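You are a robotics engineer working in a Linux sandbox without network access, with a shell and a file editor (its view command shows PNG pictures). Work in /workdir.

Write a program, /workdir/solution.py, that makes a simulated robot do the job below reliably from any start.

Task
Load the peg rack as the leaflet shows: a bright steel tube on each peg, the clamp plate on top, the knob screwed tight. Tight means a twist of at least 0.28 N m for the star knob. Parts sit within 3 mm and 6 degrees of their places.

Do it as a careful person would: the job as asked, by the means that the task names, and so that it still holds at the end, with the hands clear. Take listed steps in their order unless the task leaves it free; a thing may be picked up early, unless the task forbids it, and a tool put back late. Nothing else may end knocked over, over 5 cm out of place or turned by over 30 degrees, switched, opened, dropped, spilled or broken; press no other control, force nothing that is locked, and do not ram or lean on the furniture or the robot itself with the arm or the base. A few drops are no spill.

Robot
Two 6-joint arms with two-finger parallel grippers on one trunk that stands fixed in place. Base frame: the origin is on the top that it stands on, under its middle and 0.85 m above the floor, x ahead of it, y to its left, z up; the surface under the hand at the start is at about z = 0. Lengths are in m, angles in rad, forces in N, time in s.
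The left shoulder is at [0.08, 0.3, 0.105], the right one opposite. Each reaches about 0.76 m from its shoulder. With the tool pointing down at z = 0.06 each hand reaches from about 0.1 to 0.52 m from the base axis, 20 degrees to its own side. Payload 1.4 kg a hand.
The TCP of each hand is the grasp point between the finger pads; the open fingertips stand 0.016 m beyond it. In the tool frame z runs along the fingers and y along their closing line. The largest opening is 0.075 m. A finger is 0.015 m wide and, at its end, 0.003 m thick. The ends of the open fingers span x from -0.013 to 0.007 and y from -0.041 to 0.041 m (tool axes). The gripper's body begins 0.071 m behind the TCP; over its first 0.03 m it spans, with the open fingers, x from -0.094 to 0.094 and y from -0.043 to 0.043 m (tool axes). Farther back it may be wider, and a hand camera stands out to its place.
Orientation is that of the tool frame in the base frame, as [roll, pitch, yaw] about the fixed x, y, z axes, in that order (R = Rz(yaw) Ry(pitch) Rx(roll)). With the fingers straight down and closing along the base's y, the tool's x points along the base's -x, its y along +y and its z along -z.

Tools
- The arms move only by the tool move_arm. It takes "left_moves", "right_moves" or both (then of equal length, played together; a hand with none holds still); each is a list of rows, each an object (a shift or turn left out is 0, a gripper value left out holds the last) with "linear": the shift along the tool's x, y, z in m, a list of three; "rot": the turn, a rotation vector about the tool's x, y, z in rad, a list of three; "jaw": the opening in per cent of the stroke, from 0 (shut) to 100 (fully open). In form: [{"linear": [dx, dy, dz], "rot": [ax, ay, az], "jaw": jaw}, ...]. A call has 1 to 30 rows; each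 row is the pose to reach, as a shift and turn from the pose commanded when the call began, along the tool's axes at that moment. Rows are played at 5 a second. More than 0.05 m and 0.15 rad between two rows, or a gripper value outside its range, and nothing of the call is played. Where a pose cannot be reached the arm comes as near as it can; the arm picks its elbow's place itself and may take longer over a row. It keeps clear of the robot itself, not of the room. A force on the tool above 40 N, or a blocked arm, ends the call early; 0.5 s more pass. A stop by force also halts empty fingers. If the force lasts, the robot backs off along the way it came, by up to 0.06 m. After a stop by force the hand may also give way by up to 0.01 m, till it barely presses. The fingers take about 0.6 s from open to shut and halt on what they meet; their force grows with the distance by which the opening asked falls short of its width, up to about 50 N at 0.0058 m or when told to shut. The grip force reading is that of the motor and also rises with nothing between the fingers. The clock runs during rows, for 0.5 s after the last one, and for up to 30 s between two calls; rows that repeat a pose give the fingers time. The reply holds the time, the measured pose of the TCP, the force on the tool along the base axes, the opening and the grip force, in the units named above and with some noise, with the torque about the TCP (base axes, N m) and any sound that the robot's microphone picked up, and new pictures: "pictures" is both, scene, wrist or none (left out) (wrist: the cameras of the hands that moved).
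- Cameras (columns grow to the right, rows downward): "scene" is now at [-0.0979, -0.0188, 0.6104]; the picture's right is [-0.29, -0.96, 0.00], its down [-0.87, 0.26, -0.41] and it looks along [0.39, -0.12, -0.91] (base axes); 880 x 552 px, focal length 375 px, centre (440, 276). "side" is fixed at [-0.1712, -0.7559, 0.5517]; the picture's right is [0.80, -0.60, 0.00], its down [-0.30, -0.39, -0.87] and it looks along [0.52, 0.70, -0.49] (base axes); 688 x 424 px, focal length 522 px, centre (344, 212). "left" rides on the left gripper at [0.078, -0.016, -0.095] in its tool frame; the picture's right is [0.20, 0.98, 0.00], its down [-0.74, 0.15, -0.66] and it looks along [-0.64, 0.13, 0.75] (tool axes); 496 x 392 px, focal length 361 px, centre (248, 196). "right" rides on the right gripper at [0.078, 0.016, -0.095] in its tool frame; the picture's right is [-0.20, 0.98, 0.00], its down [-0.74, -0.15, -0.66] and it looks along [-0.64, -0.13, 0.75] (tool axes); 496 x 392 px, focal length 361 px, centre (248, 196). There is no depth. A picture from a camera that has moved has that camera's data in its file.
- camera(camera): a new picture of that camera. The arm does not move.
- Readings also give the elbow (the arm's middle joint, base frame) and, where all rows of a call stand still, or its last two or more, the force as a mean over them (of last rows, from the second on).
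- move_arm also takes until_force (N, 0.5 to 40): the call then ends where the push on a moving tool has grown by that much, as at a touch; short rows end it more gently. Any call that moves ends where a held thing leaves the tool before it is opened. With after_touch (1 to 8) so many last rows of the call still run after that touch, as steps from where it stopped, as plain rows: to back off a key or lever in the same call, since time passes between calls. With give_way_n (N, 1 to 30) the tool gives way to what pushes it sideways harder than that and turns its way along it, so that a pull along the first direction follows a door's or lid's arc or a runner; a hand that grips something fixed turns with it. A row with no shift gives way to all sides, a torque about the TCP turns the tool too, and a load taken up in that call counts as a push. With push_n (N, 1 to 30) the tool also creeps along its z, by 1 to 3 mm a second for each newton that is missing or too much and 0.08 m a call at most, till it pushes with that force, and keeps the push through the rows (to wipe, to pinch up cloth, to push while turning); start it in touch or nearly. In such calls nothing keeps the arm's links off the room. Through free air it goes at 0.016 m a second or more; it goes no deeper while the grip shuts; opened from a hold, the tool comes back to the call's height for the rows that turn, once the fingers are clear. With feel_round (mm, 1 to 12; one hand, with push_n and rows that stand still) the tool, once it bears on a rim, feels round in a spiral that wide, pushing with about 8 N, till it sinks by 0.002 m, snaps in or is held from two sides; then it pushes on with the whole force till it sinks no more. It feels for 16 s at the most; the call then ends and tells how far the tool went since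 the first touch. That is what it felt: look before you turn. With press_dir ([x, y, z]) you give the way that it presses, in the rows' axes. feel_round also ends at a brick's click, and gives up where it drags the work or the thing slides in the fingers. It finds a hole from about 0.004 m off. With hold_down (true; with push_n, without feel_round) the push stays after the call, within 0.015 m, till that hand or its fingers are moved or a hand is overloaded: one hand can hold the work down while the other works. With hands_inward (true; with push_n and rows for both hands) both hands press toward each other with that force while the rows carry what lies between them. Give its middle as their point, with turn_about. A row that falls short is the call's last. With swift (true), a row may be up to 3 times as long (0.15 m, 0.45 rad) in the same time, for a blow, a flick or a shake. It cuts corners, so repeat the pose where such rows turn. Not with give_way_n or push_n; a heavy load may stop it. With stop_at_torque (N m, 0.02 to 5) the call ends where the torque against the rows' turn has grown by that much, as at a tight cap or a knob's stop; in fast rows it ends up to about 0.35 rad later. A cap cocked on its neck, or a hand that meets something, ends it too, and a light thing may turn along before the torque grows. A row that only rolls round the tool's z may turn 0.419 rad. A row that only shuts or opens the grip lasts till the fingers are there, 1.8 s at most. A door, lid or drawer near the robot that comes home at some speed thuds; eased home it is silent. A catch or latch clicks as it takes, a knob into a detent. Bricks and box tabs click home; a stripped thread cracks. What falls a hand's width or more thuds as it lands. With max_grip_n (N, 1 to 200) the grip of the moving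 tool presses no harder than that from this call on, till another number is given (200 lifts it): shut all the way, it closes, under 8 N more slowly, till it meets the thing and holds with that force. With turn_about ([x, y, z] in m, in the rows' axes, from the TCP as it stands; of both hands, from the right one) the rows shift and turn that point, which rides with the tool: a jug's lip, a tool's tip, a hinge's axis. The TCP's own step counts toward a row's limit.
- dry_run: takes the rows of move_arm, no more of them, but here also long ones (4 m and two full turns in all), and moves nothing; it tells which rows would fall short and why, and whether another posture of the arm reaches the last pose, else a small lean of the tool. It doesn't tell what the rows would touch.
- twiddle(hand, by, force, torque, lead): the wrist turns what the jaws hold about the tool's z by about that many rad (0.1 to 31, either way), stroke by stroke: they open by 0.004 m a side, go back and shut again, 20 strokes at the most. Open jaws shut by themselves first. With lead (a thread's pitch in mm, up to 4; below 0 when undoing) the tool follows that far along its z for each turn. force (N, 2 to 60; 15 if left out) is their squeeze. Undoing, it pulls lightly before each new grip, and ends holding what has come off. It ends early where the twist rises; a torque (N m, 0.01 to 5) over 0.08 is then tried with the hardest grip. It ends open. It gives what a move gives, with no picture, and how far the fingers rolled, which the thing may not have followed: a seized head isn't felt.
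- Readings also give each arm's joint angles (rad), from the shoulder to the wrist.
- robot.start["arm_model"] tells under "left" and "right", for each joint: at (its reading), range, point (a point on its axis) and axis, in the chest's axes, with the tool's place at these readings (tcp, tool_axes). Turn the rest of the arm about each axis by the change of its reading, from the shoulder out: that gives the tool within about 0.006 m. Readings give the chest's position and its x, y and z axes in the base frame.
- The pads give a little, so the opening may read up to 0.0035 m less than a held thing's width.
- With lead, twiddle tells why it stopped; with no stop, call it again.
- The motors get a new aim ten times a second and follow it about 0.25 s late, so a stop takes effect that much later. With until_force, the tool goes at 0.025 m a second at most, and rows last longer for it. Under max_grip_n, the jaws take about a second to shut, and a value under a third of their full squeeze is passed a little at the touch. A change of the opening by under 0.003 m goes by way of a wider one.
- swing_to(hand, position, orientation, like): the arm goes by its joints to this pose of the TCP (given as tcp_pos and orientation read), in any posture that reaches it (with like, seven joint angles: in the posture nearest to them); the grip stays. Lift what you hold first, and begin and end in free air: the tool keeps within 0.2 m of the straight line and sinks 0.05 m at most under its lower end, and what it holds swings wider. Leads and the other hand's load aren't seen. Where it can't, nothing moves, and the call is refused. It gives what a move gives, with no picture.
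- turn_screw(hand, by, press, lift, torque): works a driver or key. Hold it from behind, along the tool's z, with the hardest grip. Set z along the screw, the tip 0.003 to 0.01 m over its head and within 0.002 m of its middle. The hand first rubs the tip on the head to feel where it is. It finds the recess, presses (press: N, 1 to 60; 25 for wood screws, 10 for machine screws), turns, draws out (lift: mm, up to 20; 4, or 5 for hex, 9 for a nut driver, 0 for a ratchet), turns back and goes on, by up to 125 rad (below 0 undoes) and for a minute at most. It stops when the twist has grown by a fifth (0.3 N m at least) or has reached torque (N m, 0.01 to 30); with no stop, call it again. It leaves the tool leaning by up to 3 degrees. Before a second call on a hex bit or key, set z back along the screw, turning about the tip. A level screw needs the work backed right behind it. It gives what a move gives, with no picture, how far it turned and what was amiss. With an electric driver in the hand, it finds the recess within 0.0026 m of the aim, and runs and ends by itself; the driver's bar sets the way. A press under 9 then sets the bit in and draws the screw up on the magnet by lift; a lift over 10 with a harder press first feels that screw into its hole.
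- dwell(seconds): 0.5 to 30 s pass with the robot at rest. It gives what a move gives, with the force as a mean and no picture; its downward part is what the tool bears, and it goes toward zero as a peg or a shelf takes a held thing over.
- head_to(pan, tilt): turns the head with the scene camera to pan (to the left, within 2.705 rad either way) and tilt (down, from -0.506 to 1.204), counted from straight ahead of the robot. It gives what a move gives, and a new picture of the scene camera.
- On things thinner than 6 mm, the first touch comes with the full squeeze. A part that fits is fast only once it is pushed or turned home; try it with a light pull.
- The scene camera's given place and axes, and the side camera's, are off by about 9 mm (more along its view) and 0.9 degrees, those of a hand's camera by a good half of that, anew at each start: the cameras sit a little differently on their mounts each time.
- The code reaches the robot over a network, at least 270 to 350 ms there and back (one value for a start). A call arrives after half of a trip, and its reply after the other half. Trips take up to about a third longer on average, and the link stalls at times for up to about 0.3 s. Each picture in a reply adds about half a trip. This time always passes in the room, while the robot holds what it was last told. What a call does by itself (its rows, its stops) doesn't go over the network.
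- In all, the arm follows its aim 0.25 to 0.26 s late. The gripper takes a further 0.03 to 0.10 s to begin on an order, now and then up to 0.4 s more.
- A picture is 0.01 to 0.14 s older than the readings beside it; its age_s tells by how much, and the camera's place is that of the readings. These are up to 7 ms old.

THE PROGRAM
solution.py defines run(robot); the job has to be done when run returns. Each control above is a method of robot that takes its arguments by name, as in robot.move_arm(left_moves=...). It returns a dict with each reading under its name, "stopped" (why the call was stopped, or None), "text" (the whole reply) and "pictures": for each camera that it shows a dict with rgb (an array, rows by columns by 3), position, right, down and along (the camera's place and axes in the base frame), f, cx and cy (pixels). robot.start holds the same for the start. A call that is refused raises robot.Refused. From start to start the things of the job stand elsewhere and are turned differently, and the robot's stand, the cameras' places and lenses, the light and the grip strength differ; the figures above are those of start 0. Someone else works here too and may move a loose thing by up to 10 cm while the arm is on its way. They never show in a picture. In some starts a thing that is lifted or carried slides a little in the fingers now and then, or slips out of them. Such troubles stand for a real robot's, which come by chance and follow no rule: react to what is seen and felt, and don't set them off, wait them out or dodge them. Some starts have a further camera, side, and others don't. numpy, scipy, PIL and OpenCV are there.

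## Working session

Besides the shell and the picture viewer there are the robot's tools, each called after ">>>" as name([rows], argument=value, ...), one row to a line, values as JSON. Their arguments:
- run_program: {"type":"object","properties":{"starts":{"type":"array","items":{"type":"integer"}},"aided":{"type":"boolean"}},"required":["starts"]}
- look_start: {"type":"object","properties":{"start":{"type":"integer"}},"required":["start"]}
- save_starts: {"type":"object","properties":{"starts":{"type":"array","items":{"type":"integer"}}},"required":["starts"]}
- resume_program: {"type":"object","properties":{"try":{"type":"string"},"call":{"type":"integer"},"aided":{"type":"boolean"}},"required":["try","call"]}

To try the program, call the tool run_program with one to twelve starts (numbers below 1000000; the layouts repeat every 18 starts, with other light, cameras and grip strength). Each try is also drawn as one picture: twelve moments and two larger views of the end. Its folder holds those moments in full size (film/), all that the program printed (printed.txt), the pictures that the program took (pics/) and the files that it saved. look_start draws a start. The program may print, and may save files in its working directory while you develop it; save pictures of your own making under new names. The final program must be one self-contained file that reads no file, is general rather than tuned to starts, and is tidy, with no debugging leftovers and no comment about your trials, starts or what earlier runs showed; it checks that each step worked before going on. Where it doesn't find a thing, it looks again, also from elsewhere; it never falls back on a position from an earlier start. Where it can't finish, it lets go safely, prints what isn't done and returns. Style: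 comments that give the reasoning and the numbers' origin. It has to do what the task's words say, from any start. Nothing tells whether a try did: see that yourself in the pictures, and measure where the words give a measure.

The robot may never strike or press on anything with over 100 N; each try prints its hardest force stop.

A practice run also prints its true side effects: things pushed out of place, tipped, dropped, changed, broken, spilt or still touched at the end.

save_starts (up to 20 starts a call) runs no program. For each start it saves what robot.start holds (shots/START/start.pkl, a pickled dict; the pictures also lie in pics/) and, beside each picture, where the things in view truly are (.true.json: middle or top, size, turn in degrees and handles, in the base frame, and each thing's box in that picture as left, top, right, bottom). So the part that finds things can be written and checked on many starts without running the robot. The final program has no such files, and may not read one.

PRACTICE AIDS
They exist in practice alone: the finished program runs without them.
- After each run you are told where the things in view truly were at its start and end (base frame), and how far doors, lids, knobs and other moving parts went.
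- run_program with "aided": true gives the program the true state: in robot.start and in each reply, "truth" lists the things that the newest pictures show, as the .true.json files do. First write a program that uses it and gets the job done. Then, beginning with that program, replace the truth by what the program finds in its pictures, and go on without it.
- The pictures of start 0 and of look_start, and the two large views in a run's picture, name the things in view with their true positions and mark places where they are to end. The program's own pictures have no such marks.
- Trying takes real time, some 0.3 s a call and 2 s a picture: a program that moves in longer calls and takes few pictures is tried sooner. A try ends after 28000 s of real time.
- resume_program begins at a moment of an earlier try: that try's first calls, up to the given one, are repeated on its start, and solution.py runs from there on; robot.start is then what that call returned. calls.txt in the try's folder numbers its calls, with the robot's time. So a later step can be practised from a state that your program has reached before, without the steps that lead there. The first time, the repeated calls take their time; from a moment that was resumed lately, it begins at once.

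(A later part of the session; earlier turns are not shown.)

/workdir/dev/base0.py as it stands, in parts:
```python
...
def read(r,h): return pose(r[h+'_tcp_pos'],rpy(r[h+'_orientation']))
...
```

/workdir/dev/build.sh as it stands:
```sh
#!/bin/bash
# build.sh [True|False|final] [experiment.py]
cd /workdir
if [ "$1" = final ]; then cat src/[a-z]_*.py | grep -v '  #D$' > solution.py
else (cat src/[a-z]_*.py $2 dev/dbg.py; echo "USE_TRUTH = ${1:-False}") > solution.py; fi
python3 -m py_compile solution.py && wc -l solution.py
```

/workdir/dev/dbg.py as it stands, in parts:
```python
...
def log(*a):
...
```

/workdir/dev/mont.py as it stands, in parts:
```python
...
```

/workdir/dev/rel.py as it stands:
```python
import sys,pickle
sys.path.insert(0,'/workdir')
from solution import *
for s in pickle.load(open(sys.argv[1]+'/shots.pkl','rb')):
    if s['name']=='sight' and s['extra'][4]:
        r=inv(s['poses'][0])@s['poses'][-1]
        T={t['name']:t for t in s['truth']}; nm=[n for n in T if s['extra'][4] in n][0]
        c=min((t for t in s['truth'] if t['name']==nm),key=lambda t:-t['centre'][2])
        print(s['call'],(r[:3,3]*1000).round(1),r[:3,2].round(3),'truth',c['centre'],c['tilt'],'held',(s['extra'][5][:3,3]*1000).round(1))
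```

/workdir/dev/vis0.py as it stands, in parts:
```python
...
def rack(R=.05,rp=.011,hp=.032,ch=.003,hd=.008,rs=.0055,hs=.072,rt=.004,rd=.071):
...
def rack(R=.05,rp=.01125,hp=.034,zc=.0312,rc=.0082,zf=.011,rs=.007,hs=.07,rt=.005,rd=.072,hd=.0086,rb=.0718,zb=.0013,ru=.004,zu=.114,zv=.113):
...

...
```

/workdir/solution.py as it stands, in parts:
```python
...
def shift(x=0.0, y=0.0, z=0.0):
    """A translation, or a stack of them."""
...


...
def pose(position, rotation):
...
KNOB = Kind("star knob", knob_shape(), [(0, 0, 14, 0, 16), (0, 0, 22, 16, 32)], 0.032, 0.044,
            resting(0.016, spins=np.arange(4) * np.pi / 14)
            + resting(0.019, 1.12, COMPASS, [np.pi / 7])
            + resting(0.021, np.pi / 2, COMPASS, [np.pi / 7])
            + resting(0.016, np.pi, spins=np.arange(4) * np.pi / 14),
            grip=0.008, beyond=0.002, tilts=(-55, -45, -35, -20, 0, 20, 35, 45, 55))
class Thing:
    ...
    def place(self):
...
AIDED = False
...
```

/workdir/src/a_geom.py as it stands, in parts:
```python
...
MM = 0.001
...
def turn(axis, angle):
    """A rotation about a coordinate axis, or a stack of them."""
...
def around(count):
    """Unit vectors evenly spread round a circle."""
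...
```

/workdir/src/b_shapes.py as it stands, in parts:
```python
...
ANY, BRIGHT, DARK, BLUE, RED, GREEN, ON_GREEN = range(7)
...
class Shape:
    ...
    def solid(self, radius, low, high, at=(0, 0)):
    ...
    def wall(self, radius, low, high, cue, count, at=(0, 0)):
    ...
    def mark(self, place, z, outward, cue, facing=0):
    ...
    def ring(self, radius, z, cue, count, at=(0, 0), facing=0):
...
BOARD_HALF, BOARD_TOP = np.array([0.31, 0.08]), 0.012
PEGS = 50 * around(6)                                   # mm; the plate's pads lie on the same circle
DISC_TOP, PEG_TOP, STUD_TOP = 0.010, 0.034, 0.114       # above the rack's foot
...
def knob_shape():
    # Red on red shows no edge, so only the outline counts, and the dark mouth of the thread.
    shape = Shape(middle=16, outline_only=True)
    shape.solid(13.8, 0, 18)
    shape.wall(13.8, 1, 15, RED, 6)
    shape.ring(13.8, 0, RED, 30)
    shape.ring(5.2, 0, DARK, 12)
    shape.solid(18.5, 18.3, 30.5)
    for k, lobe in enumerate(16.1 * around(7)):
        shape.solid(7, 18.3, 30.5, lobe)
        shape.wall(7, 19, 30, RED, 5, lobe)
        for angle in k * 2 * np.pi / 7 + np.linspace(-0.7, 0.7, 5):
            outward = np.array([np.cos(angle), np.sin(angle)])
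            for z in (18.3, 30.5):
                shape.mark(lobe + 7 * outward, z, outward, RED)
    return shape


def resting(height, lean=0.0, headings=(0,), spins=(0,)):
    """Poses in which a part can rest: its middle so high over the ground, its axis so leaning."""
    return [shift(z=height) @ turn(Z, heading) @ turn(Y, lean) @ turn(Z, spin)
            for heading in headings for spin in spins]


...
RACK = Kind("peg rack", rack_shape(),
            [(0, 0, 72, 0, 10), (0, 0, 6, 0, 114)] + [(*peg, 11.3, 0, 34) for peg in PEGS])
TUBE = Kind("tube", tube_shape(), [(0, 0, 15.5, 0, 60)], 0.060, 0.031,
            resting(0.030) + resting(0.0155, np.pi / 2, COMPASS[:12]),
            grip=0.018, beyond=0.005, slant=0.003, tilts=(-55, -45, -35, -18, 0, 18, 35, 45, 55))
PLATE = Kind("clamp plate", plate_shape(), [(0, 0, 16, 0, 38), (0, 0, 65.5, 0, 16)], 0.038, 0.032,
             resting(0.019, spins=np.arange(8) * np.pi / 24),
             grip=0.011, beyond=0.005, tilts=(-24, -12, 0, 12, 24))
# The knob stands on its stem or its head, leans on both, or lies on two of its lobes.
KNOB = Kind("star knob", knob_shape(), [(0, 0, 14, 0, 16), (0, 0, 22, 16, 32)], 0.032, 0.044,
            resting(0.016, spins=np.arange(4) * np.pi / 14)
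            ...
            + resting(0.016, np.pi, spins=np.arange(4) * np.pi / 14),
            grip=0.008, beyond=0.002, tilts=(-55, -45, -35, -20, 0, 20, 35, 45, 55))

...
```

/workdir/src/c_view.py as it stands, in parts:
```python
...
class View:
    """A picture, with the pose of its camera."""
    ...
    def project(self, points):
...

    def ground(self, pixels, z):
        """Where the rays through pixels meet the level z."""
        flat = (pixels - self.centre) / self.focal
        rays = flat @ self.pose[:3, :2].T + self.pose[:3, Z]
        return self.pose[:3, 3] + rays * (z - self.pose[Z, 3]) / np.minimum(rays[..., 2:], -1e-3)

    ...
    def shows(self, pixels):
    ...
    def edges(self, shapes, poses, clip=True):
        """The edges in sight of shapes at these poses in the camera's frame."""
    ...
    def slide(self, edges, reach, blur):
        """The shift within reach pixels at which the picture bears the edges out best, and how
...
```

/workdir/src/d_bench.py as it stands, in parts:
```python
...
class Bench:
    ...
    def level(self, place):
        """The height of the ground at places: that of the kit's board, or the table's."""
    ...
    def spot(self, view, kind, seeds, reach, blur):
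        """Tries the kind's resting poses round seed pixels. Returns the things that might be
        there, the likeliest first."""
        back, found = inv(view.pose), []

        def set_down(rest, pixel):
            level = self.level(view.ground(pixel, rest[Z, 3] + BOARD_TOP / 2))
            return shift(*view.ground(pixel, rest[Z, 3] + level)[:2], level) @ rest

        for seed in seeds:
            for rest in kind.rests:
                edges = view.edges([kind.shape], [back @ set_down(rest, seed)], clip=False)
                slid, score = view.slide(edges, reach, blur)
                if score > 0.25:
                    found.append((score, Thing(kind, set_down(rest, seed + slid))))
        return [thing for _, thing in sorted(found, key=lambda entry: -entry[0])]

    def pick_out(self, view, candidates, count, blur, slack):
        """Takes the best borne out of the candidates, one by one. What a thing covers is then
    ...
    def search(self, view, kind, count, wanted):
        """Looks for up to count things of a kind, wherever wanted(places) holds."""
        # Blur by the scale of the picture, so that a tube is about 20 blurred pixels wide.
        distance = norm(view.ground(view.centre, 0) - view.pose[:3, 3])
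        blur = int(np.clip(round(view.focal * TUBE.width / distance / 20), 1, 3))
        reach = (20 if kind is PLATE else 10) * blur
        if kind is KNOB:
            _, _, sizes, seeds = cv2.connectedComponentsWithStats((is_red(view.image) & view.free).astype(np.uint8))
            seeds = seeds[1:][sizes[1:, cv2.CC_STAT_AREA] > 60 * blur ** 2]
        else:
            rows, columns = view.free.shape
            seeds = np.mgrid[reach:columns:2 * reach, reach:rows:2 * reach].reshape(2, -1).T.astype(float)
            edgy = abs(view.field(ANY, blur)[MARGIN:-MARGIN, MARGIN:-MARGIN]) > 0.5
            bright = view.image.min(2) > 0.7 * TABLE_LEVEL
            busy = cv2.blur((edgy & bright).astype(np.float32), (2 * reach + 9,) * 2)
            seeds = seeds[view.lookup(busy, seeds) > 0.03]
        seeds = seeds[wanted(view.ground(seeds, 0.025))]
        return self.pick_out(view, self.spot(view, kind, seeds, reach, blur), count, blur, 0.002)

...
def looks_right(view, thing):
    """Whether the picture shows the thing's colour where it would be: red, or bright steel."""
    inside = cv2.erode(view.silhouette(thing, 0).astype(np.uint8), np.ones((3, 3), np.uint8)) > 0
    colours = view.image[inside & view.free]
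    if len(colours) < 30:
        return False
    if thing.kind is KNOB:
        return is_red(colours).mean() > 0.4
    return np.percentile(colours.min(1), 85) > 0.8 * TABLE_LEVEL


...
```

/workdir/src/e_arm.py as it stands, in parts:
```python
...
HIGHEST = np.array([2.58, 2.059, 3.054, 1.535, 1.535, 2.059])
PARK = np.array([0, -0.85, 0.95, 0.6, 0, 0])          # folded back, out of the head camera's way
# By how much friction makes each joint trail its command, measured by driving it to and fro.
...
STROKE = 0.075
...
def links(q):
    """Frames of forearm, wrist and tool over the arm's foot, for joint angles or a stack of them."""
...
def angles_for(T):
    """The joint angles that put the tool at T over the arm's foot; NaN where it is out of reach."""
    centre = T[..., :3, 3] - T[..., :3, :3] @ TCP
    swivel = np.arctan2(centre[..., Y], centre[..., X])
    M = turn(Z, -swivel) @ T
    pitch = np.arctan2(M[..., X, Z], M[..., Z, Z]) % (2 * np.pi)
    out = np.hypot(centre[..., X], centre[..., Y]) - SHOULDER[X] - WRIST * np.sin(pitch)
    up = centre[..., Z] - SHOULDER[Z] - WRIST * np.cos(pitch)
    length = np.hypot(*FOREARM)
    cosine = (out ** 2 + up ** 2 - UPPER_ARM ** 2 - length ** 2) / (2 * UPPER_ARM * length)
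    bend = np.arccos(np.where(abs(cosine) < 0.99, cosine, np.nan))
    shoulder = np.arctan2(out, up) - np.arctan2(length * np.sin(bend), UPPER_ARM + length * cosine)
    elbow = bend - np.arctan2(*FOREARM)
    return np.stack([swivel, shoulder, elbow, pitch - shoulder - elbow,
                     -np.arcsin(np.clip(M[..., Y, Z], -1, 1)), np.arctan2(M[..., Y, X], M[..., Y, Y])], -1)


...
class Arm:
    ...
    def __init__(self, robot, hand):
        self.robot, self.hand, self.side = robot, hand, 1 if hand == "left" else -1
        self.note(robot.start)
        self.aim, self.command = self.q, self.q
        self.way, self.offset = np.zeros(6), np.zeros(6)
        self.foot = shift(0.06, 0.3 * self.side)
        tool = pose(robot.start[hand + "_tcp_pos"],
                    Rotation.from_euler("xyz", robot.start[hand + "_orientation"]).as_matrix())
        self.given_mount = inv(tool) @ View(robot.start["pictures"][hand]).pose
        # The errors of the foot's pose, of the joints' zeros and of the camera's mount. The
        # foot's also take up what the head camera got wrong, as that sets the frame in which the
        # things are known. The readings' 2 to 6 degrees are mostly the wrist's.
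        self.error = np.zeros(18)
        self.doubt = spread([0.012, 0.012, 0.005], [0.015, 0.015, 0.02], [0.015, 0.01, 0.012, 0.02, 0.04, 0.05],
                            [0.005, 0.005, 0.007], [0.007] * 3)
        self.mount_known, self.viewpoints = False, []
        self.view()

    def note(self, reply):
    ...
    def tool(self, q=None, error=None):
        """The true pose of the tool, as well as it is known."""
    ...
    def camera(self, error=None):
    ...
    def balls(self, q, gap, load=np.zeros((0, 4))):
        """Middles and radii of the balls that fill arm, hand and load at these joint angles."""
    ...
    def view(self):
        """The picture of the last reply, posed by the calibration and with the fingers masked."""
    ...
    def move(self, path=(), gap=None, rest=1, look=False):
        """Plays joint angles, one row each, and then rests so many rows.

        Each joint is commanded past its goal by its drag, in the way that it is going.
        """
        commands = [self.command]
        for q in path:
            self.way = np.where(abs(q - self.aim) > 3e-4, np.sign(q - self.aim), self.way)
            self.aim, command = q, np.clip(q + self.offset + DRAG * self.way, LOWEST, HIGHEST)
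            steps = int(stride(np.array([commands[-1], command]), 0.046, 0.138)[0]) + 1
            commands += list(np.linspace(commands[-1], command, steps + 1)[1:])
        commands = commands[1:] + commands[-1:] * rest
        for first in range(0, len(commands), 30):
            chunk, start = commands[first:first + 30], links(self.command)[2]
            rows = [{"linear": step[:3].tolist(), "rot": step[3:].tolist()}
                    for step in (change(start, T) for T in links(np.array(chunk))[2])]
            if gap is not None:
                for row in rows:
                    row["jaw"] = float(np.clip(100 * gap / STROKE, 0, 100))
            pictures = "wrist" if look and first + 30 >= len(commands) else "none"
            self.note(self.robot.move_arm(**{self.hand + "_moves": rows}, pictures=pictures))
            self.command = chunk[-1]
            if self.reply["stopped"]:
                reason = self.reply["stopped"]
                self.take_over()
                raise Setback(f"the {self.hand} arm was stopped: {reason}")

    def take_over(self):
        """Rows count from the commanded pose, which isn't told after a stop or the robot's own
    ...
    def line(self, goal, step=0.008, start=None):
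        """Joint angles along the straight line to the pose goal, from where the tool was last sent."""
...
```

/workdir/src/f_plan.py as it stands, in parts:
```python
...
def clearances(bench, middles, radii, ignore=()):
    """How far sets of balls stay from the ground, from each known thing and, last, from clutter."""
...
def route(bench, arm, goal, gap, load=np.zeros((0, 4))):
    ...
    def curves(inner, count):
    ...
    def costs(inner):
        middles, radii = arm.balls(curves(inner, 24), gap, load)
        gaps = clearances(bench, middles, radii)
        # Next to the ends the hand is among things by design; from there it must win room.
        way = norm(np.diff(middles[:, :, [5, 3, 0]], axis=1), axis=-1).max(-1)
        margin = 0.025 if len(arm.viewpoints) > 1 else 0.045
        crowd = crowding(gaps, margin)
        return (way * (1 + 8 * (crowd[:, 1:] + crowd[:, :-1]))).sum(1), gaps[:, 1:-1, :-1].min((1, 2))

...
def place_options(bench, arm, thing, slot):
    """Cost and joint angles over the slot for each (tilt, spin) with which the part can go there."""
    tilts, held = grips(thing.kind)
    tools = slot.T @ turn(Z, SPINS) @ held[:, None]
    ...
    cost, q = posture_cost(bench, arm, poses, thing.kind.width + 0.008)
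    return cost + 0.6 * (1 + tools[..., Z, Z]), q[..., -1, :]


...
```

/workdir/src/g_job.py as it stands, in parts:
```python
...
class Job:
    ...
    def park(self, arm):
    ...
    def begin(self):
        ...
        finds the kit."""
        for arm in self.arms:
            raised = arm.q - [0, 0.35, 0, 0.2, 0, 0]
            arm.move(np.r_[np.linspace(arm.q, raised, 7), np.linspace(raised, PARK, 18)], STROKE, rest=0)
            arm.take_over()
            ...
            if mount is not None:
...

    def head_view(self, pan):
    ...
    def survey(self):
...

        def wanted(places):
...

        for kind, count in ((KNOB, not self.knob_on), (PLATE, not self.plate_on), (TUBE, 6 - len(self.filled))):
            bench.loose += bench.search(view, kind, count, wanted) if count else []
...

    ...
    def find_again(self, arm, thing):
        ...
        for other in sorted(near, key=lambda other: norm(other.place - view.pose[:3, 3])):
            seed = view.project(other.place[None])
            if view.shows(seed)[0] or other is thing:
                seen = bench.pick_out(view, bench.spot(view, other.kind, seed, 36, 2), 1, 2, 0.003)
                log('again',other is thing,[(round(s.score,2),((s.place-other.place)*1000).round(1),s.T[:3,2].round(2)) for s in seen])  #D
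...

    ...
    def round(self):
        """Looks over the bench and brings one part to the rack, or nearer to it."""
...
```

```bash
cd /workdir && python3 - <<'E'
p='src/c_view.py'; s=open(p).read()
s=s.replace('''    def ground(self, pixels, z):
        """Where the rays through pixels meet the level z."""
        flat = (pixels - self.centre) / self.focal
        rays = flat @ self.pose[:3, :2].T + self.pose[:3, Z]
        return''','''    def rays(self, pixels):
        return (pixels - self.centre) / self.focal @ self.pose[:3, :2].T + self.pose[:3, Z]

    def nearest(self, pixel, place):
        """The point on a pixel's ray that is nearest to a place whose height is well known."""
        weights, ray, eye = np.array([1, 1, 25]), self.rays(pixel), self.pose[:3, 3]
        return eye + ray * (weights * ray @ (place - eye)) / (weights * ray @ ray)

    def ground(self, pixels, z):
        """Where the rays through pixels meet the level z."""
        rays = self.rays(pixels)
        return''')
open(p,'w').write(s)
p='src/d_bench.py'; s=open(p).read()
a=s.index('        """Tries the kind\'s resting poses'); b=s.index('        return [thing for _, thing in sorted(found')
s=s[:a]+'''        """Tries the kind's resting poses round some places. Returns the things that might be
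        there, the likeliest first."""
        back, found = inv(view.pose), []
        for seed in seeds:
            for rest in kind.rests:
                T = shift(*seed[:2], self.level(seed)) @ rest
                slid, score = view.slide(view.edges([kind.shape], [back @ T], clip=False), reach, blur)
                if score > 0.25:
                    pixel = view.project(T[None, :3, 3])[0] + slid
                    for _ in range(2):   # it may come to rest on another level
                        T[:3, 3] = view.nearest(pixel, np.r_[T[:2, 3], rest[Z, 3] + self.level(T[:3, 3])])
                    found.append((score, Thing(kind, T)))
'''+s[b:]
s=s.replace('''        seeds = seeds[wanted(view.ground(seeds, 0.025))]
''','''        seeds = view.ground(seeds, 0.025)
        seeds = seeds[wanted(seeds)]
''')
open(p,'w').write(s)
p='src/e_arm.py'; s=open(p).read()
s=s.replace("PARK = np.array([0, -0.85, 0.95, 0.6, 0, 0])          # folded back, out of the head camera's way",
"PARK = np.array([0, -0.6, 1.5, 0.1, 0, 0])   # upright, out of the head camera's way\n# Rows go astray where the wrist comes over the first joint's axis, so it is kept this far before it.\nWRIST_OUT = 0.07")
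s=s.replace("""    bend = np.arccos(np.where(abs(cosine) < 0.99, cosine, np.nan))""","""    able = (abs(cosine) < 0.99) & (np.hypot(centre[..., X], centre[..., Y]) > WRIST_OUT)
    bend = np.arccos(np.where(able, cosine, np.nan))""")
s=s.replace("""            if self.reply["stopped"]:
                reason = self.reply["stopped"]
""","""            if self.reply["stopped"] or abs(self.q - self.command).max() > 0.15:
                reason = self.reply["stopped"] or "it does not follow its rows"
""")
open(p,'w').write(s)
p='src/f_plan.py'; s=open(p).read()
s=s.replace("""        middles, radii = arm.balls(curves(inner, 24), gap, load)
        gaps = clearances(bench, middles, radii)
""","""        q = curves(inner, 24)
        middles, radii = arm.balls(q, gap, load)
        out = links(q * [0, 1, 1, 1, 0, 0])[1][..., X, 3:] - WRIST_OUT + 0.025
        gaps = np.concatenate([out, clearances(bench, middles, radii)], -1)
""")
s=s.replace("    return cost + 0.6 * (1 + tools[..., Z, Z]), q[..., -1, :]","""    # Tilted toward its camera's side, the hand sees the rack from low down, and so less of it.
    return cost + 0.6 * (1 + tools[..., Z, Z]) + np.maximum(-tilts - 0.3, 0)[:, None], q[..., -1, :]""")
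open(p,'w').write(s)
p='src/g_job.py'; s=open(p).read()
s=s.replace("""            seed = view.project(other.place[None])
            if view.shows(seed)[0] or other is thing:
                seen = bench.pick_out(view, bench.spot(view, other.kind, seed, 36, 2), 1, 2, 0.003)""","""            if view.shows(view.project(other.place[None]))[0] or other is thing:
                seen = bench.pick_out(view, bench.spot(view, other.kind, [other.place], 36, 2), 1, 2, 0.003)""")
s=s.replace("""            raised = arm.q - [0, 0.35, 0, 0.2, 0, 0]
            arm.move(np.r_[np.linspace(arm.q, raised, 7), np.linspace(raised, PARK, 18)], STROKE, rest=0)""","""            raised = arm.q - [0, 0.35, 0, 0.2, 0, 0]
            arm.move(np.r_[np.linspace(arm.q, raised, 7), np.linspace(raised, PARK, 16)], STROKE, rest=0)""")
s=s.replace("""        for kind, count in ((KNOB""","""        for kind, count in () if AIDED else ((KNOB""")
open(p,'w').write(s)
E
dev/build.sh True; python3 - <<'E'
import sys; sys.path.insert(0,'/workdir')
from solution import *
print(links(PARK)[1][:3,3],links(PARK)[2][:3,3])
E
```

```text
1457 solution.py
[0.088 0.    0.562] [0.251 0.    0.615]
```

>>> run_program(starts=[12], aided=true)

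```text
start 12: the program ran to its end; ended at 101 s after 23 calls; force stops 0; side effects: none; picture: runs/012_start12/film.png
truly, at the start (base frame, m): bright tube middle [0.373, 0.038, 0.03], turned 58.0 degrees; bright tube middle [0.165, 0.02, 0.03], turned 149.0 degrees; bright tube middle [0.198, 0.227, 0.03], turned 161.0 degrees; bright tube middle [0.335, 0.224, 0.03], turned -168.0 degrees; bright tube middle [0.178, 0.136, 0.03], turned 38.0 degrees; bright tube middle [0.407, 0.097, 0.03], turned -102.0 degrees; clamp plate middle [0.216, -0.333, 0.031], turned 33.0 degrees; star knob middle [0.239, -0.501, 0.016], turned -69.0 degrees; black cylinder middle [0.461, -0.236, 0.059], turned 58.0 degrees; loose back film margin middle [0.423, 0.401, 0.169], turned to -0.0 degrees (shut -100.0, open 100.0); black cylinder middle [0.41, -0.183, 0.059], turned 21.0 degrees; black cylinder middle [0.512, -0.181, 0.059], turned 95.0 degrees; wooden dowel middle [0.323, 0.44, 0.049], turned -55.0 degrees; emergency stop button middle [0.287, 0.436, 0.145], slid to 0.0 (shut 0.0, open 0.005); black cylinder middle [0.46, -0.13, 0.059], turned -16.0 degrees; teach pendant middle [0.379, 0.522, 0.101], turned -90.0 degrees
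truly, at the end (base frame, m): bright tube middle [0.373, 0.038, 0.03], turned 58.0 degrees; bright tube middle [0.165, 0.02, 0.03], turned 149.0 degrees; bright tube middle [0.198, 0.227, 0.03], turned 161.0 degrees; bright tube middle [0.335, 0.224, 0.03], turned -168.0 degrees; bright tube middle [0.178, 0.136, 0.03], turned 38.0 degrees; bright tube middle [0.407, 0.097, 0.03], turned -102.0 degrees; clamp plate middle [0.216, -0.333, 0.031], turned 33.0 degrees; star knob middle [0.239, -0.501, 0.016], turned -69.0 degrees; peg rack middle [0.275, -0.13, 0.069], turned -90.0 degrees; green kit board middle [0.275, -0.13, 0.006], turned -90.0 degrees; black cylinder middle [0.41, -0.183, 0.059], turned 21.0 degrees; black cylinder middle [0.46, -0.13, 0.059], turned -16.0 degrees; black cylinder middle [0.509, -0.076, 0.059], turned -53.0 degrees; black cylinder middle [0.461, -0.236, 0.059], turned 58.0 degrees; black cylinder middle [0.563, -0.022, 0.059], turned -90.0 degrees; black cylinder middle [0.512, -0.181, 0.059], turned 95.0 degrees
truly, parts that move: loose back film margin turns from -100 (shut) to 100 (open) degrees: -0 at the start, -0 to -0 on the way, -0 at the end; emergency stop button slides from 0 (shut) to 5 (open) mm: 0 at the start, 0 to 0 on the way, 0 at the end
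setbacks: ['the tube is not where it was seen', 'the tube cannot be gripped as it lies', 'the tube cannot be gripped as it lies']
```

```bash
cd /workdir && grep -v -E 'survey|route| pre | at ' $(ls -d runs/* | tail -1)/log.txt | cut -c1-400 | sed 's/  */ /g' | awk '/PLAN/{n++} n>=6'
```

```text
(no output)
```

```bash
cd /workdir && grep -v -E 'survey|route| pre | at ' $(ls -d runs/* | tail -1)/log.txt | cut -c1-400 | sed 's/  */ /g'; rm -f v/m.png; python3 dev/mont.py v/m.png 3 0.6 runs/012_start12/d*again.jpg
```

```text
 0 0 mount left [-0.3 -5.2 -5.6 2.1 2.8 11. ] [112.] [0.82]
 0 0 mount right [ 1.2 9.5 6.1 -7.3 0.7 -1.6] [96.] [0.73]
 6 19 PLAN tube right [0.164 0.022 0.03 ] -> 0 [ 0.273 -0.079 0.052] (0.27, 0.25, 0.0, 0) [ 1.39 0.27 1.6 1.27 0. -1.38] [ 0.94 0.17 1.7 1.27 0. -1.32]
 8 30 sight right x [ 10.1 -2.6 11.1 -52.6 -15.3 34.6 0. 0. 0. 0. 0. 0. ] n [337] [0.94]
 10 42 sight right x [-5.9 1.9 -3.2 4.6 38.7 4.2 0. 0. 0. 0. 0. 0. ] n [355] [0.97]
 11 46 sight right x [ 1. 0.9 -0.6 1. -0.8 4.3 0. 0. 0. 0. 0. 0. ] n [344] [0.93]
 13 57 again True [(0.35, array([ -0.2, 18.3, -14.4]), array([1. , 0. , 0.04]))]
 13 57 SETBACK the tube is not where it was seen
 16 67 PLAN tube right [0.164 0.022 0.03 ] -> 0 [ 0.273 -0.079 0.052] (0.27, 0.25, 0.0, 0) [ 1.39 0.32 1.52 1.31 0.05 -1.25] [ 0.94 0.22 1.63 1.31 0.05 -1.18]
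 18 79 again True [(0.41, array([-0.3, 16.1, -9.6]), array([1. , 0. , 0.02]))]
 18 79 SETBACK the tube cannot be gripped as it lies
 21 89 PLAN tube right [0.164 0.022 0.03 ] -> 0 [ 0.273 -0.079 0.052] (0.27, 0.25, 0.0, 0) [ 1.39 0.32 1.52 1.31 0.05 -1.25] [ 0.94 0.22 1.63 1.31 0.05 -1.18]
 23 101 again True [(0.44, array([ -1.8, 19.2, -21.3]), array([ 1. , -0. , 0.03]))]
 23 101 SETBACK the tube cannot be gripped as it lies
 23 101 cpu 14
```

View /workdir/v/m.png

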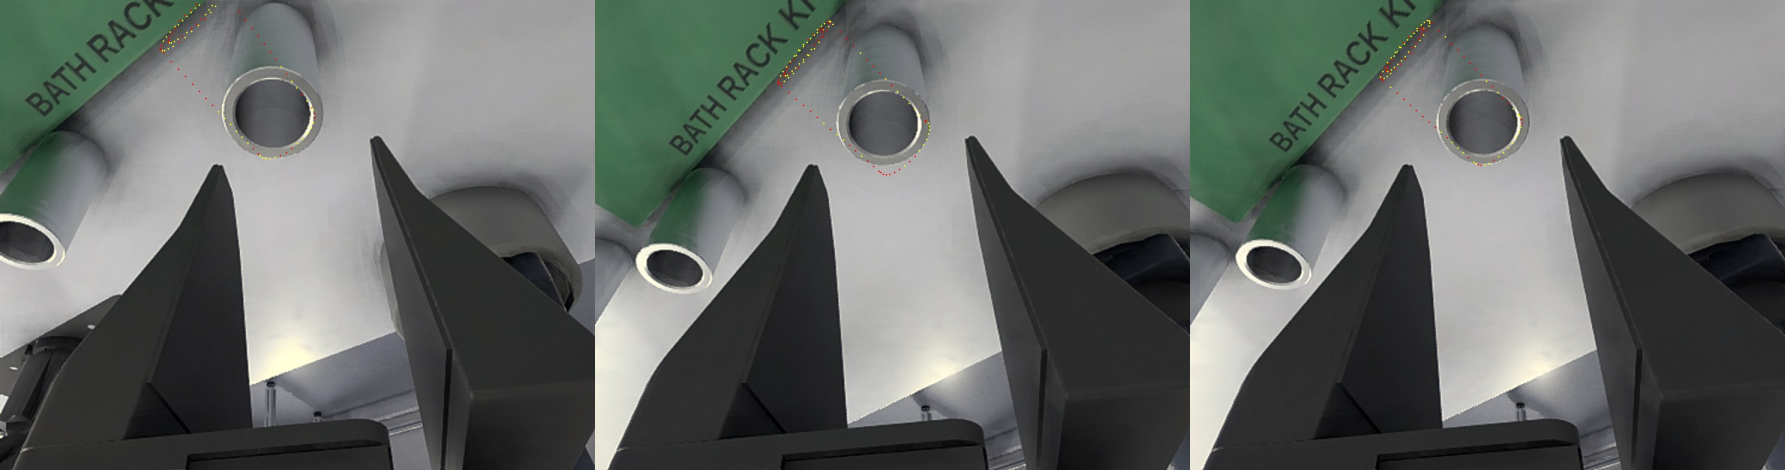

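```bash
cd /workdir && sed -i 's/85) > 0.8 \* TABLE_LEVEL/85) > 0.5 * TABLE_LEVEL/' src/d_bench.py && dev/build.sh True; cat > dev/L <<'E'
#!/bin/bash
# L rundir [first plan number]
grep -v -E 'survey|route| pre | at |mount' runs/$1/log.txt | cut -c1-${3:-260} | sed 's/  */ /g; s/ 0\. 0\. 0\. 0\. 0\. 0\. \]/]/' | awk -v k=${2:-0} '/PLAN/{n++} n>=k'
E
chmod +x dev/L
```

```text
1457 solution.py
```

>>> run_program(starts=[12], aided=true)

```text
start 12: the program ran to its end; ended at 518 s after 171 calls; force stops 0; side effects: none; picture: runs/013_start12/film.png
truly, at the start (base frame, m): bright tube middle [0.373, 0.038, 0.03], turned 58.0 degrees; bright tube middle [0.165, 0.02, 0.03], turned 149.0 degrees; bright tube middle [0.198, 0.227, 0.03], turned 161.0 degrees; bright tube middle [0.335, 0.224, 0.03], turned -168.0 degrees; bright tube middle [0.178, 0.136, 0.03], turned 38.0 degrees; bright tube middle [0.407, 0.097, 0.03], turned -102.0 degrees; clamp plate middle [0.216, -0.333, 0.031], turned 33.0 degrees; star knob middle [0.239, -0.501, 0.016], turned -69.0 degrees; black cylinder middle [0.461, -0.236, 0.059], turned 58.0 degrees; loose back film margin middle [0.423, 0.401, 0.169], turned to -0.0 degrees (shut -100.0, open 100.0); black cylinder middle [0.41, -0.183, 0.059], turned 21.0 degrees; black cylinder middle [0.512, -0.181, 0.059], turned 95.0 degrees; wooden dowel middle [0.323, 0.44, 0.049], turned -55.0 degrees; emergency stop button middle [0.287, 0.436, 0.145], slid to 0.0 (shut 0.0, open 0.005); black cylinder middle [0.46, -0.13, 0.059], turned -16.0 degrees; teach pendant middle [0.379, 0.522, 0.101], turned -90.0 degrees
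truly, at the end (base frame, m): bright tube middle [0.231, -0.105, 0.052], turned 19.0 degrees; bright tube middle [0.274, -0.08, 0.052], turned 124.0 degrees; bright tube middle [0.231, -0.155, 0.052], turned 100.0 degrees; bright tube middle [0.318, -0.155, 0.052], turned 83.0 degrees; bright tube middle [0.318, -0.106, 0.052], turned -2.0 degrees; bright tube middle [0.275, -0.18, 0.052], turned -154.0 degrees; clamp plate middle [0.275, -0.13, 0.091], turned 90.0 degrees; star knob middle [0.08, -0.178, 0.02], turned 70.0 degrees
truly, parts that move: loose back film margin turns from -100 (shut) to 100 (open) degrees: -0 at the start, -0 to -0 on the way, -0 at the end; emergency stop button slides from 0 (shut) to 5 (open) mm: 0 at the start, 0 to 0 on the way, 0 at the end; loose front film margin turns from -100 (shut) to 100 (open) degrees: 0.1 at the start, 0.1 to 0.1 on the way, 0.1 at the end
setbacks: []
```

```bash
cd /workdir && dev/L 013_start12 6 600
```

```text
116 339 PLAN tube left [0.334 0.225 0.03 ] -> 4 [ 0.316 -0.154 0.052] (1.57, 0.3, 1.09, -35) [-0.41 -0.4 2.35 0.68 -0.28 -0.36] [-0.95 0.84 0.74 1.23 0.47 0.88]
117 347 again True [(0.78, array([ 6.8, -1.4, 0.4]), array([0.01, 0. , 1. ]))]
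117 347 replan (1.8, 0.3, 1.09, -35) [-6. -1. 3. 19. 4. 26.]
122 358 grip 0.0311 55.7 [2.2 0.8 2.5 0.6 4. 1.2]
124 366 sight left x [-0.7 -1.9 -2.2 -1.1 7.3 2.1 0.2 -0.3 -0.8 1.3 -9.1 -0. ] n [59 23 19 70 56 51 51] [0.72 0.61 1. 0.88 0.95 0.61 0.84]
126 371 sight left x [ 0.4 -0.4 -0.1 0.4 0.7 1.6 0. 0.1 -0.2 1. -0.1 -0. ] n [63 23 1 69 46 50 51] [0.77 0.74 1. 0.86 0.72 0.66 0.82]
130 379 over [-1. 0. -4.8]
131 381 down 0.016 0.0134 [ -0.6 -0.2 -14.6] [9.4, -10.0, 1.7]
132 383 down -0.003 0.0011 [ -0.8 0.3 -26.9] [7.6, -8.7, 3.0]
134 388 sight left x [ 0.3 1. -0.7 -1. 1.6 1.] n [46 0 3 28 62 45 64] [0.77 0. 1. 0.62 0.67 0.61 0.76]
137 398 PLAN clamp plate right [ 0.214 -0.332 0.031] -> 0 [ 0.273 -0.129 0.091] (0.78, 0.68, 0.03, -12) [-0.15 -0.46 2.26 1.24 0.23 0.97] [0.66 0.03 1.61 1.38 0.2 0.79]
138 405 again True [(0.61, array([-1.9, -0.4, -0.4]), array([0. , 0.01, 1. ]))]
138 405 replan (0.87, 0.68, 0.03, -12) [ 1. -1. -1. -8. -17. -9.]
141 411 grip 0.031 55.8 [-0.3 -0.2 1. -0.2 1. -7.5]
143 418 sight right x [-0.6 1. 0.9 -4.7 -0.1 0.4 0. 0.4 0.1 -0.5 0.7 -4.9] n [ 20 19 0 41 15 0 12 153] [1. 0.95 0. 0.87 0.65 0. 0.86 0.84]
145 422 sight right x [-0.7 0.1 0.2 0.3 -1.3 -1.8 -0. -0. 0. -0.7 -0.1 0.7] n [ 15 22 0 28 13 1 14 154] [0.71 0.88 0. 0.74 0.48 1. 0.88 0.85]
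147 427 over [ 0.2 -0.1 -0.3]
148 428 down 0.03800000000000001 0.0385 [ -1. 0.3 -11.5] [5.1, 3.3, 1.1]
149 432 down -0.003 0.0005 [ -0.5 0.4 -49.5] [1.7, 2.0, 6.1]
151 436 sight right x [-0. 0.3 0.5 2.5 1.5 -2.3] n [ 22 0 0 22 21 0 18 170] [0.73 0. 0. 0.81 0.57 0. 0.64 0.89]
153 443 PLAN star knob right [ 0.236 -0.5 0.016] -> 0 [ 0.273 -0.129 0.14 ] (0.58, 0.27, 0.24, 0) [-0.64 -0.03 2.05 1.14 0.05 -1.74] [ 0.84 -0. 1.69 1.47 0.05 -1.81]
155 452 again True [(0.93, array([-1.6, -0.7, -8.8]), array([0., 0., 1.]))]
155 452 replan (1.48, 1.04, 0.24, 0) [ 1. -1. 8. 12. 1. 6.]
159 462 grip 0.0398 55.9 [0.7 1.5 1.5 0.6 0.7 3.4]
161 469 sight right x [-0.3 0.2 0.8 -1.5 -4.1 -2.6 0.2 -0.3 -2.5 -0.4 4.3 57.2] n [ 10 20 4 15 1 38 0 133 24] [0.67 0.67 0.8 0.83 0.5 0.88 0. 0.83 0.73]
162 471 sight right x [ -0.1 0.6 1.1 -0.9 2.6 -1.7 0.3 -0.2 -0.8 1.1 -1.8 -41.1] n [ 8 25 4 11 2 32 0 136 27] [0.67 0.83 1. 0.61 0.67 0.8 0. 0.86 0.87]
163 474 over [-0.1 -0.6 -0.5]
164 476 down -0.003 -0.0027 [ 0.9 -0.1 -8.7] [3.2, 3.5, 2.4]
165 501 REPLY twiddle the grip shut on nothing []
165 501 twiddle the grip shut on nothing [] [ 0.278 -0.122 0.142] [0.543 0.066 1.681 1.395 0.056 1.417] 0.0002
166 504 REPLY twiddle the jaws are shut, and hold nothing []
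166 504 twiddle the jaws are shut, and hold nothing [] [ 0.278 -0.122 0.142] [0.543 0.066 1.681 1.395 0.056 1.417] 0.0002
167 506 REPLY twiddle the jaws are shut, and hold nothing []
167 506 twiddle the jaws are shut, and hold nothing [] [ 0.278 -0.122 0.142] [0.543 0.066 1.681 1.395 0.056 1.417] 0.0002
168 508 REPLY twiddle the jaws are shut, and hold nothing []
168 508 twiddle the jaws are shut, and hold nothing [] [ 0.278 -0.122 0.142] [0.543 0.066 1.681 1.395 0.056 1.417] 0.0002
171 518 cpu 39
```

```bash
cd /workdir && python3 dev/rel.py runs/013_start12 | tail -4; python3 - <<'E'
import pickle
t=pickle.load(open('runs/013_start12/trail.pkl','rb'))
print(t[164][2]['text'][:1800]); print([k for k in t[164][2]])
S=pickle.load(open('runs/013_start12/shots.pkl','rb'))
for s in S:
    if s['call'] in (155,162): print([x for x in s['truth'] if x['name'] in('star knob','clamp plate')])
E
rm -f v/m.png; python3 dev/mont.py v/m.png 3 0.6 runs/013_start12/d{138_again,145_sight,151_sight,155_again,161_sight,162_sight}.jpg
```

```text
143 [ -1.7  -0.7 135.5] [ 0.008 -0.001  1.   ] truth [0.276, -0.132, 0.147] 1 held [ 2.6 -0.  14.8]
145 [ -0.3  -0.5 130.4] [ 0.005 -0.002  1.   ] truth [0.276, -0.13, 0.142] 1 held [ 2.6  0.4 14.9]
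161 [  0.9   1.8 138.3] [ 0.007 -0.007  1.   ] truth [0.276, -0.132, 0.157] 1 held [-0.7 -0.   8.5]
162 [  1.6   1.1 134.8] [-0.004 -0.008  1.   ] truth [0.277, -0.131, 0.152] 1 held [-0.4 -0.3  5.9]
time_s: 501.3
left_tcp_pos: [0.3082, 0.3008, 0.6112]
left_orientation: [-0.01, 1.005, -0.003]
left_ft_force: [0.7, -0.5, 0.4]
left_mean force: [0.42, -0.09, 0.41]
left_ft_torque: [0.05, -0.05, -0.05]
left_finger_gap: 0.0393
left_gripper_force: 0.1
left_joint angles: [0.003, -0.618, 0.0, 1.518, 0.105, 1.581, 0.0]
left_elbow: [-0.0751, 0.2972, 0.3203]
right_tcp_pos: [0.284, -0.1247, 0.1425]
right_orientation: [-3.134, 0.056, 2.269]
right_ft_force: [0.8, 0.9, 1.6]
right_mean force: [1.41, 0.84, 1.75]
right_ft_torque: [-0.03, 0.03, 0.0]
right_finger_gap: 0.0002
right_gripper_force: 29.9
right_joint angles: [0.543, 0.066, 0.0, 1.681, 1.395, 1.627, 1.417]
right_elbow: [0.0926, -0.2831, 0.3663]
chest position: [-0.0001, -0.0002, 0.1049]
chest axes: [[1.0, 0.0, 0.0], [0.0, 1.0, 0.0], [0.0, 0.0, 1.0]]
head pan, tilt: [-0.295, 1.051]
fingers rolled: 3.665
strokes: 2
stopped: the grip shut on nothing
['stopped', 'text', 'time_s', 'left_tcp_pos', 'left_orientation', 'left_ft_force', 'left_mean force', 'left_ft_torque', 'left_finger_gap', 'left_gripper_force', 'left_joint angles', 'left_elbow', 'right_tcp_pos', 'right_orientation', 'right_ft_force', 'right_mean force', 'right_ft_torque', 'right_finger_gap', 'right_gripper_force', 'right_joint angles', 'right_elbow', 'chest position', 'chest axes', 'head pan, tilt', 'fingers rolled', 'strokes', 'truth']
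[{'name': 'clamp plate', 'centre': [0.275, -0.13, 0.091], 'size': [0.131, 0.117, 0.038], 'yaw': 90.0, 'tilt': 0, 'foot_top_z': [0.072, 0.11]}, {'name': 'star knob', 'centre': [0.239, -0.501, 0.016], 'size': [0.042, 0.041, 0.032], 'yaw': -69.0, 'tilt': 0, 'foot_top_z': [0.0, 0.032]}]
[{'name': 'clamp plate', 'centre': [0.275, -0.13, 0.091], 'size': [0.131, 0.117, 0.038], 'yaw': 90.0, 'tilt': 0, 'foot_top_z': [0.072, 0.11]}, {'name': 'star knob', 'centre': [0.277, -0.131, 0.152], 'size': [0.042, 0.041, 0.032], 'yaw': 21.0, 'tilt': 1, 'foot_top_z': [0.136, 0.169]}]
```

View /workdir/v/m.png

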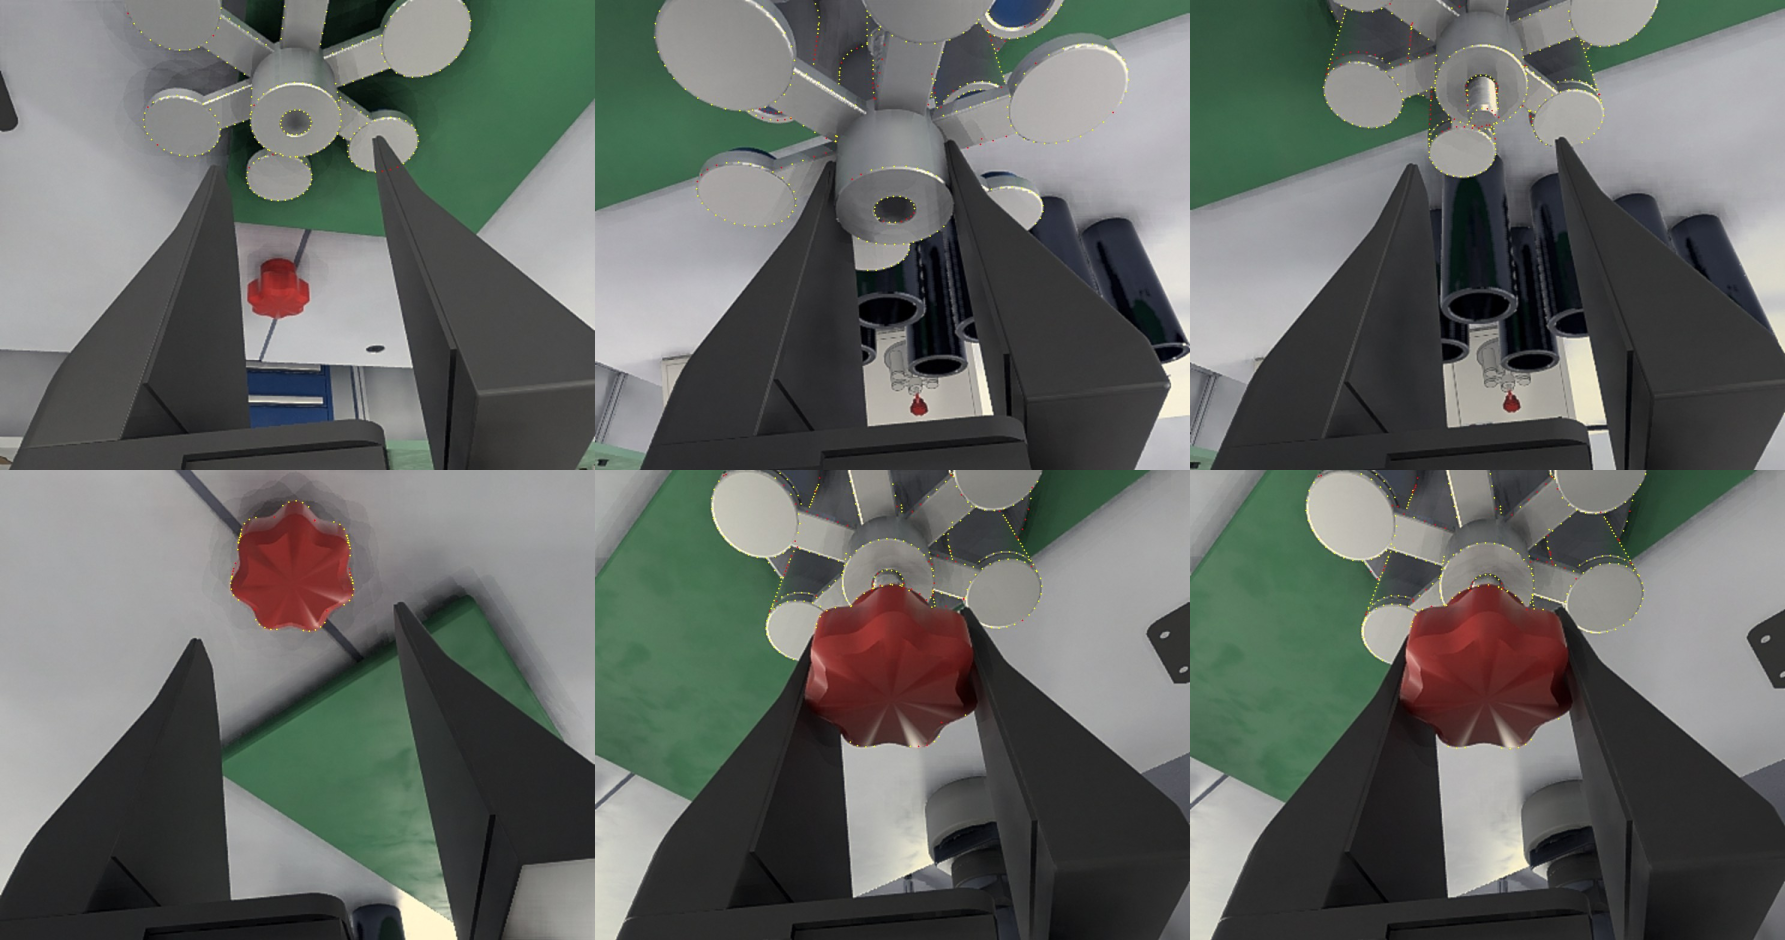

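```bash
cd /workdir && python3 - <<'E'
p='src/b_shapes.py'; s=open(p).read()
a=s.index('    shape.solid(13.8, 0, 18)'); b=s.index('def resting(')
s=s[:a]+'''    shape.solid(12.8, 0, 17)
    shape.wall(12.8, 1, 15, RED, 6)
    shape.ring(12.8, 0, RED, 30)
    shape.ring(4.8, 0, DARK, 12)
    shape.solid(17.3, 17.5, 29)
    for k, lobe in enumerate(14.9 * around(7)):
        shape.solid(6.4, 17.5, 29, lobe)
        shape.wall(6.4, 18, 28.5, RED, 5, lobe)
        for angle in k * 2 * np.pi / 7 + np.linspace(-0.7, 0.7, 5):
            outward = np.array([np.cos(angle), np.sin(angle)])
            for z in (17.5, 29):
                shape.mark(lobe + 6.4 * outward, z, outward, RED)
    return shape


'''+s[b:]
s=s.replace("[(0, 0, 14, 0, 16), (0, 0, 22, 16, 32)], 0.032, 0.044,","[(0, 0, 13, 0, 16), (0, 0, 21.3, 16, 32)], 0.032, 0.041,")
s=s.replace("grip=0.008, beyond=0.002","grip=0.006, beyond=0.001")
open(p,'w').write(s)
p='src/e_arm.py'; s=open(p).read()
s=s.replace("        self.note(robot.start)\n","        self.note(robot.camera(camera=hand))\n")
s=s.replace('''        tool = pose(robot.start[hand + "_tcp_pos"],
                    Rotation.from_euler("xyz", robot.start[hand + "_orientation"]).as_matrix())
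        self.given_mount = inv(tool) @ View(robot.start["pictures"][hand]).pose''','''        tool = pose(self.reply[hand + "_tcp_pos"],
                    Rotation.from_euler("xyz", self.reply[hand + "_orientation"]).as_matrix())
        self.given_mount = inv(tool) @ View(self.reply["pictures"][hand]).pose''')
open(p,'w').write(s)
E
cat > dev/ex5.py <<'E'

def resume(robot):
    job = Job(robot); b = job.bench
    for arm in job.arms:
        arm.take_over()
        arm.move(np.linspace(arm.q, PARK + [0, .6, 0, 1.2, 0, 0], 12), STROKE, rest=4, look=True); arm.view()
        arm.move(np.linspace(arm.q, PARK, 12), STROKE, rest=0)
    view = job.head_view(robot.start["head pan, tilt"][0])
    r = RACK_AT
    b.board = shift(*r, BOARD_TOP) @ turn(Z, np.pi / 2); b.rack = Thing(RACK, b.board)
    b.mounted = [Thing(TUBE, b.board @ shift(*peg * MM, .04)) for peg in PEGS] + [Thing(PLATE, b.board @ shift(z=.079))]
    job.filled = set(range(6)); job.plate_on = True
    return job

def st(arm, tag, axis):
    r = arm.reply; T = arm.tool()
    log(tag, 'tcp', ((T[:3, 3] - axis) * 1000).round(1), 'z', T[:2, 2].round(3), 'q5', round(arm.q[5], 2), 'c-q', ((arm.command - arm.q) * 1000).round(), 'F', r[arm.hand + '_ft_force'], 'M', r[arm.hand + '_ft_torque'], 'gap', arm.gap,
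        [(t['centre'], t['yaw'], t['tilt']) for t in r.get('truth') or [] if t['name'] == 'star knob'] if r.get('pictures') else '', r.get('fingers rolled'), r.get('strokes'), r['stopped'])

def screw(self, arm):
    self.knob_on = self.tight = True
    axis = self.bench.rack.place + [0, 0, STUD_TOP]
    arm.move(rest=2, look=True); st(arm, 'down', axis)
    top = arm.tool(arm.aim)
    for k in range(1, 5):
        arm.move(arm.line(shift(*axis) @ shift(z=-0.0015 * k / 7) @ turn(Z, -.8 * k) @ shift(*-axis) @ top, .02), look=True); st(arm, 'roll', axis)
    here = arm.tool(arm.aim)
    arm.move(arm.line(shift(z=.012) @ here), rest=2, look=True); st(arm, 'pull', axis)
    arm.move(arm.line(shift(z=.003) @ here), rest=2, look=True); st(arm, 'back', axis)
    for k in range(8):
        arm.note(self.robot.twiddle(hand=arm.hand, by=12, force=20, torque=0.5, lead=1.5)); st(arm, 'twiddle', axis)
        log([l for l in arm.reply['text'].split('\n')[24:]])
        stop = arm.reply['stopped']
        arm.note(self.robot.camera(camera=arm.hand)); st(arm, 'cam', axis)
        if stop: break
    arm.take_over()
    arm.move(arm.line(shift(z=0.02) @ arm.tool()), STROKE, look=True)
    self.park(arm)
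Job.screw = screw
RACK_AT = (.275, -.13)

def run(robot):
    job = resume(robot); job.round()
E
dev/build.sh True dev/ex5.py
```

```text
1500 solution.py
```

>>> resume_program(try="013_start12", call=153, aided=true)

```text
start 12: the program ran to its end; ended at 437 s after 1 calls; force stops 0; side effects: none; picture: runs/014_start12/film.png
truly, at the start (base frame, m): bright tube middle [0.373, 0.038, 0.03], turned 58.0 degrees; bright tube middle [0.165, 0.02, 0.03], turned 149.0 degrees; bright tube middle [0.198, 0.227, 0.03], turned 161.0 degrees; bright tube middle [0.335, 0.224, 0.03], turned -168.0 degrees; bright tube middle [0.178, 0.136, 0.03], turned 38.0 degrees; bright tube middle [0.407, 0.097, 0.03], turned -102.0 degrees; clamp plate middle [0.216, -0.333, 0.031], turned 33.0 degrees; star knob middle [0.239, -0.501, 0.016], turned -69.0 degrees; black cylinder middle [0.461, -0.236, 0.059], turned 58.0 degrees; loose back film margin middle [0.423, 0.401, 0.169], turned to -0.0 degrees (shut -100.0, open 100.0); black cylinder middle [0.41, -0.183, 0.059], turned 21.0 degrees; black cylinder middle [0.512, -0.181, 0.059], turned 95.0 degrees; wooden dowel middle [0.323, 0.44, 0.049], turned -55.0 degrees; emergency stop button middle [0.287, 0.436, 0.145], slid to 0.0 (shut 0.0, open 0.005); black cylinder middle [0.46, -0.13, 0.059], turned -16.0 degrees; teach pendant middle [0.379, 0.522, 0.101], turned -90.0 degrees
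truly, at the end (base frame, m): bright tube middle [0.231, -0.105, 0.052], turned 19.0 degrees; bright tube middle [0.274, -0.081, 0.052], turned 124.0 degrees; bright tube middle [0.231, -0.154, 0.052], turned 100.0 degrees; bright tube middle [0.318, -0.155, 0.052], turned 84.0 degrees; bright tube middle [0.318, -0.106, 0.052], turned -2.0 degrees; bright tube middle [0.275, -0.18, 0.052], turned -154.0 degrees; clamp plate middle [0.275, -0.129, 0.091], turned 90.0 degrees; star knob middle [0.239, -0.501, 0.016], turned -69.0 degrees
truly, parts that move: loose back film margin turns from -100 (shut) to 100 (open) degrees: -0 at the start, -0 to -0 on the way, -0 at the end; emergency stop button slides from 0 (shut) to 5 (open) mm: 0 at the start, 0 to 0 on the way, 0 at the end; loose front film margin turns from -100 (shut) to 100 (open) degrees: 0.1 at the start, 0.1 to 0.1 on the way, 0.1 at the end
m(robot, "right")]
                 ~~~^^^^^^^^^^^^^^^
  File "solution.py", line 721, in __init__
    self.note(robot.camera(camera=hand))
    ~~~~~~~~~^^^^^^^^^^^^^^^^^^^^^^^^^^^
  File "solution.py", line 738, in note
    joints, flip = reply[self.hand + "_joint angles"], -self.side   # the left arm is mirrored
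                   ~~~~~^^^^^^^^^^^^^^^^^^^^^^^^^^^^^
KeyError: 'left_joint angles'

setbacks: []
```

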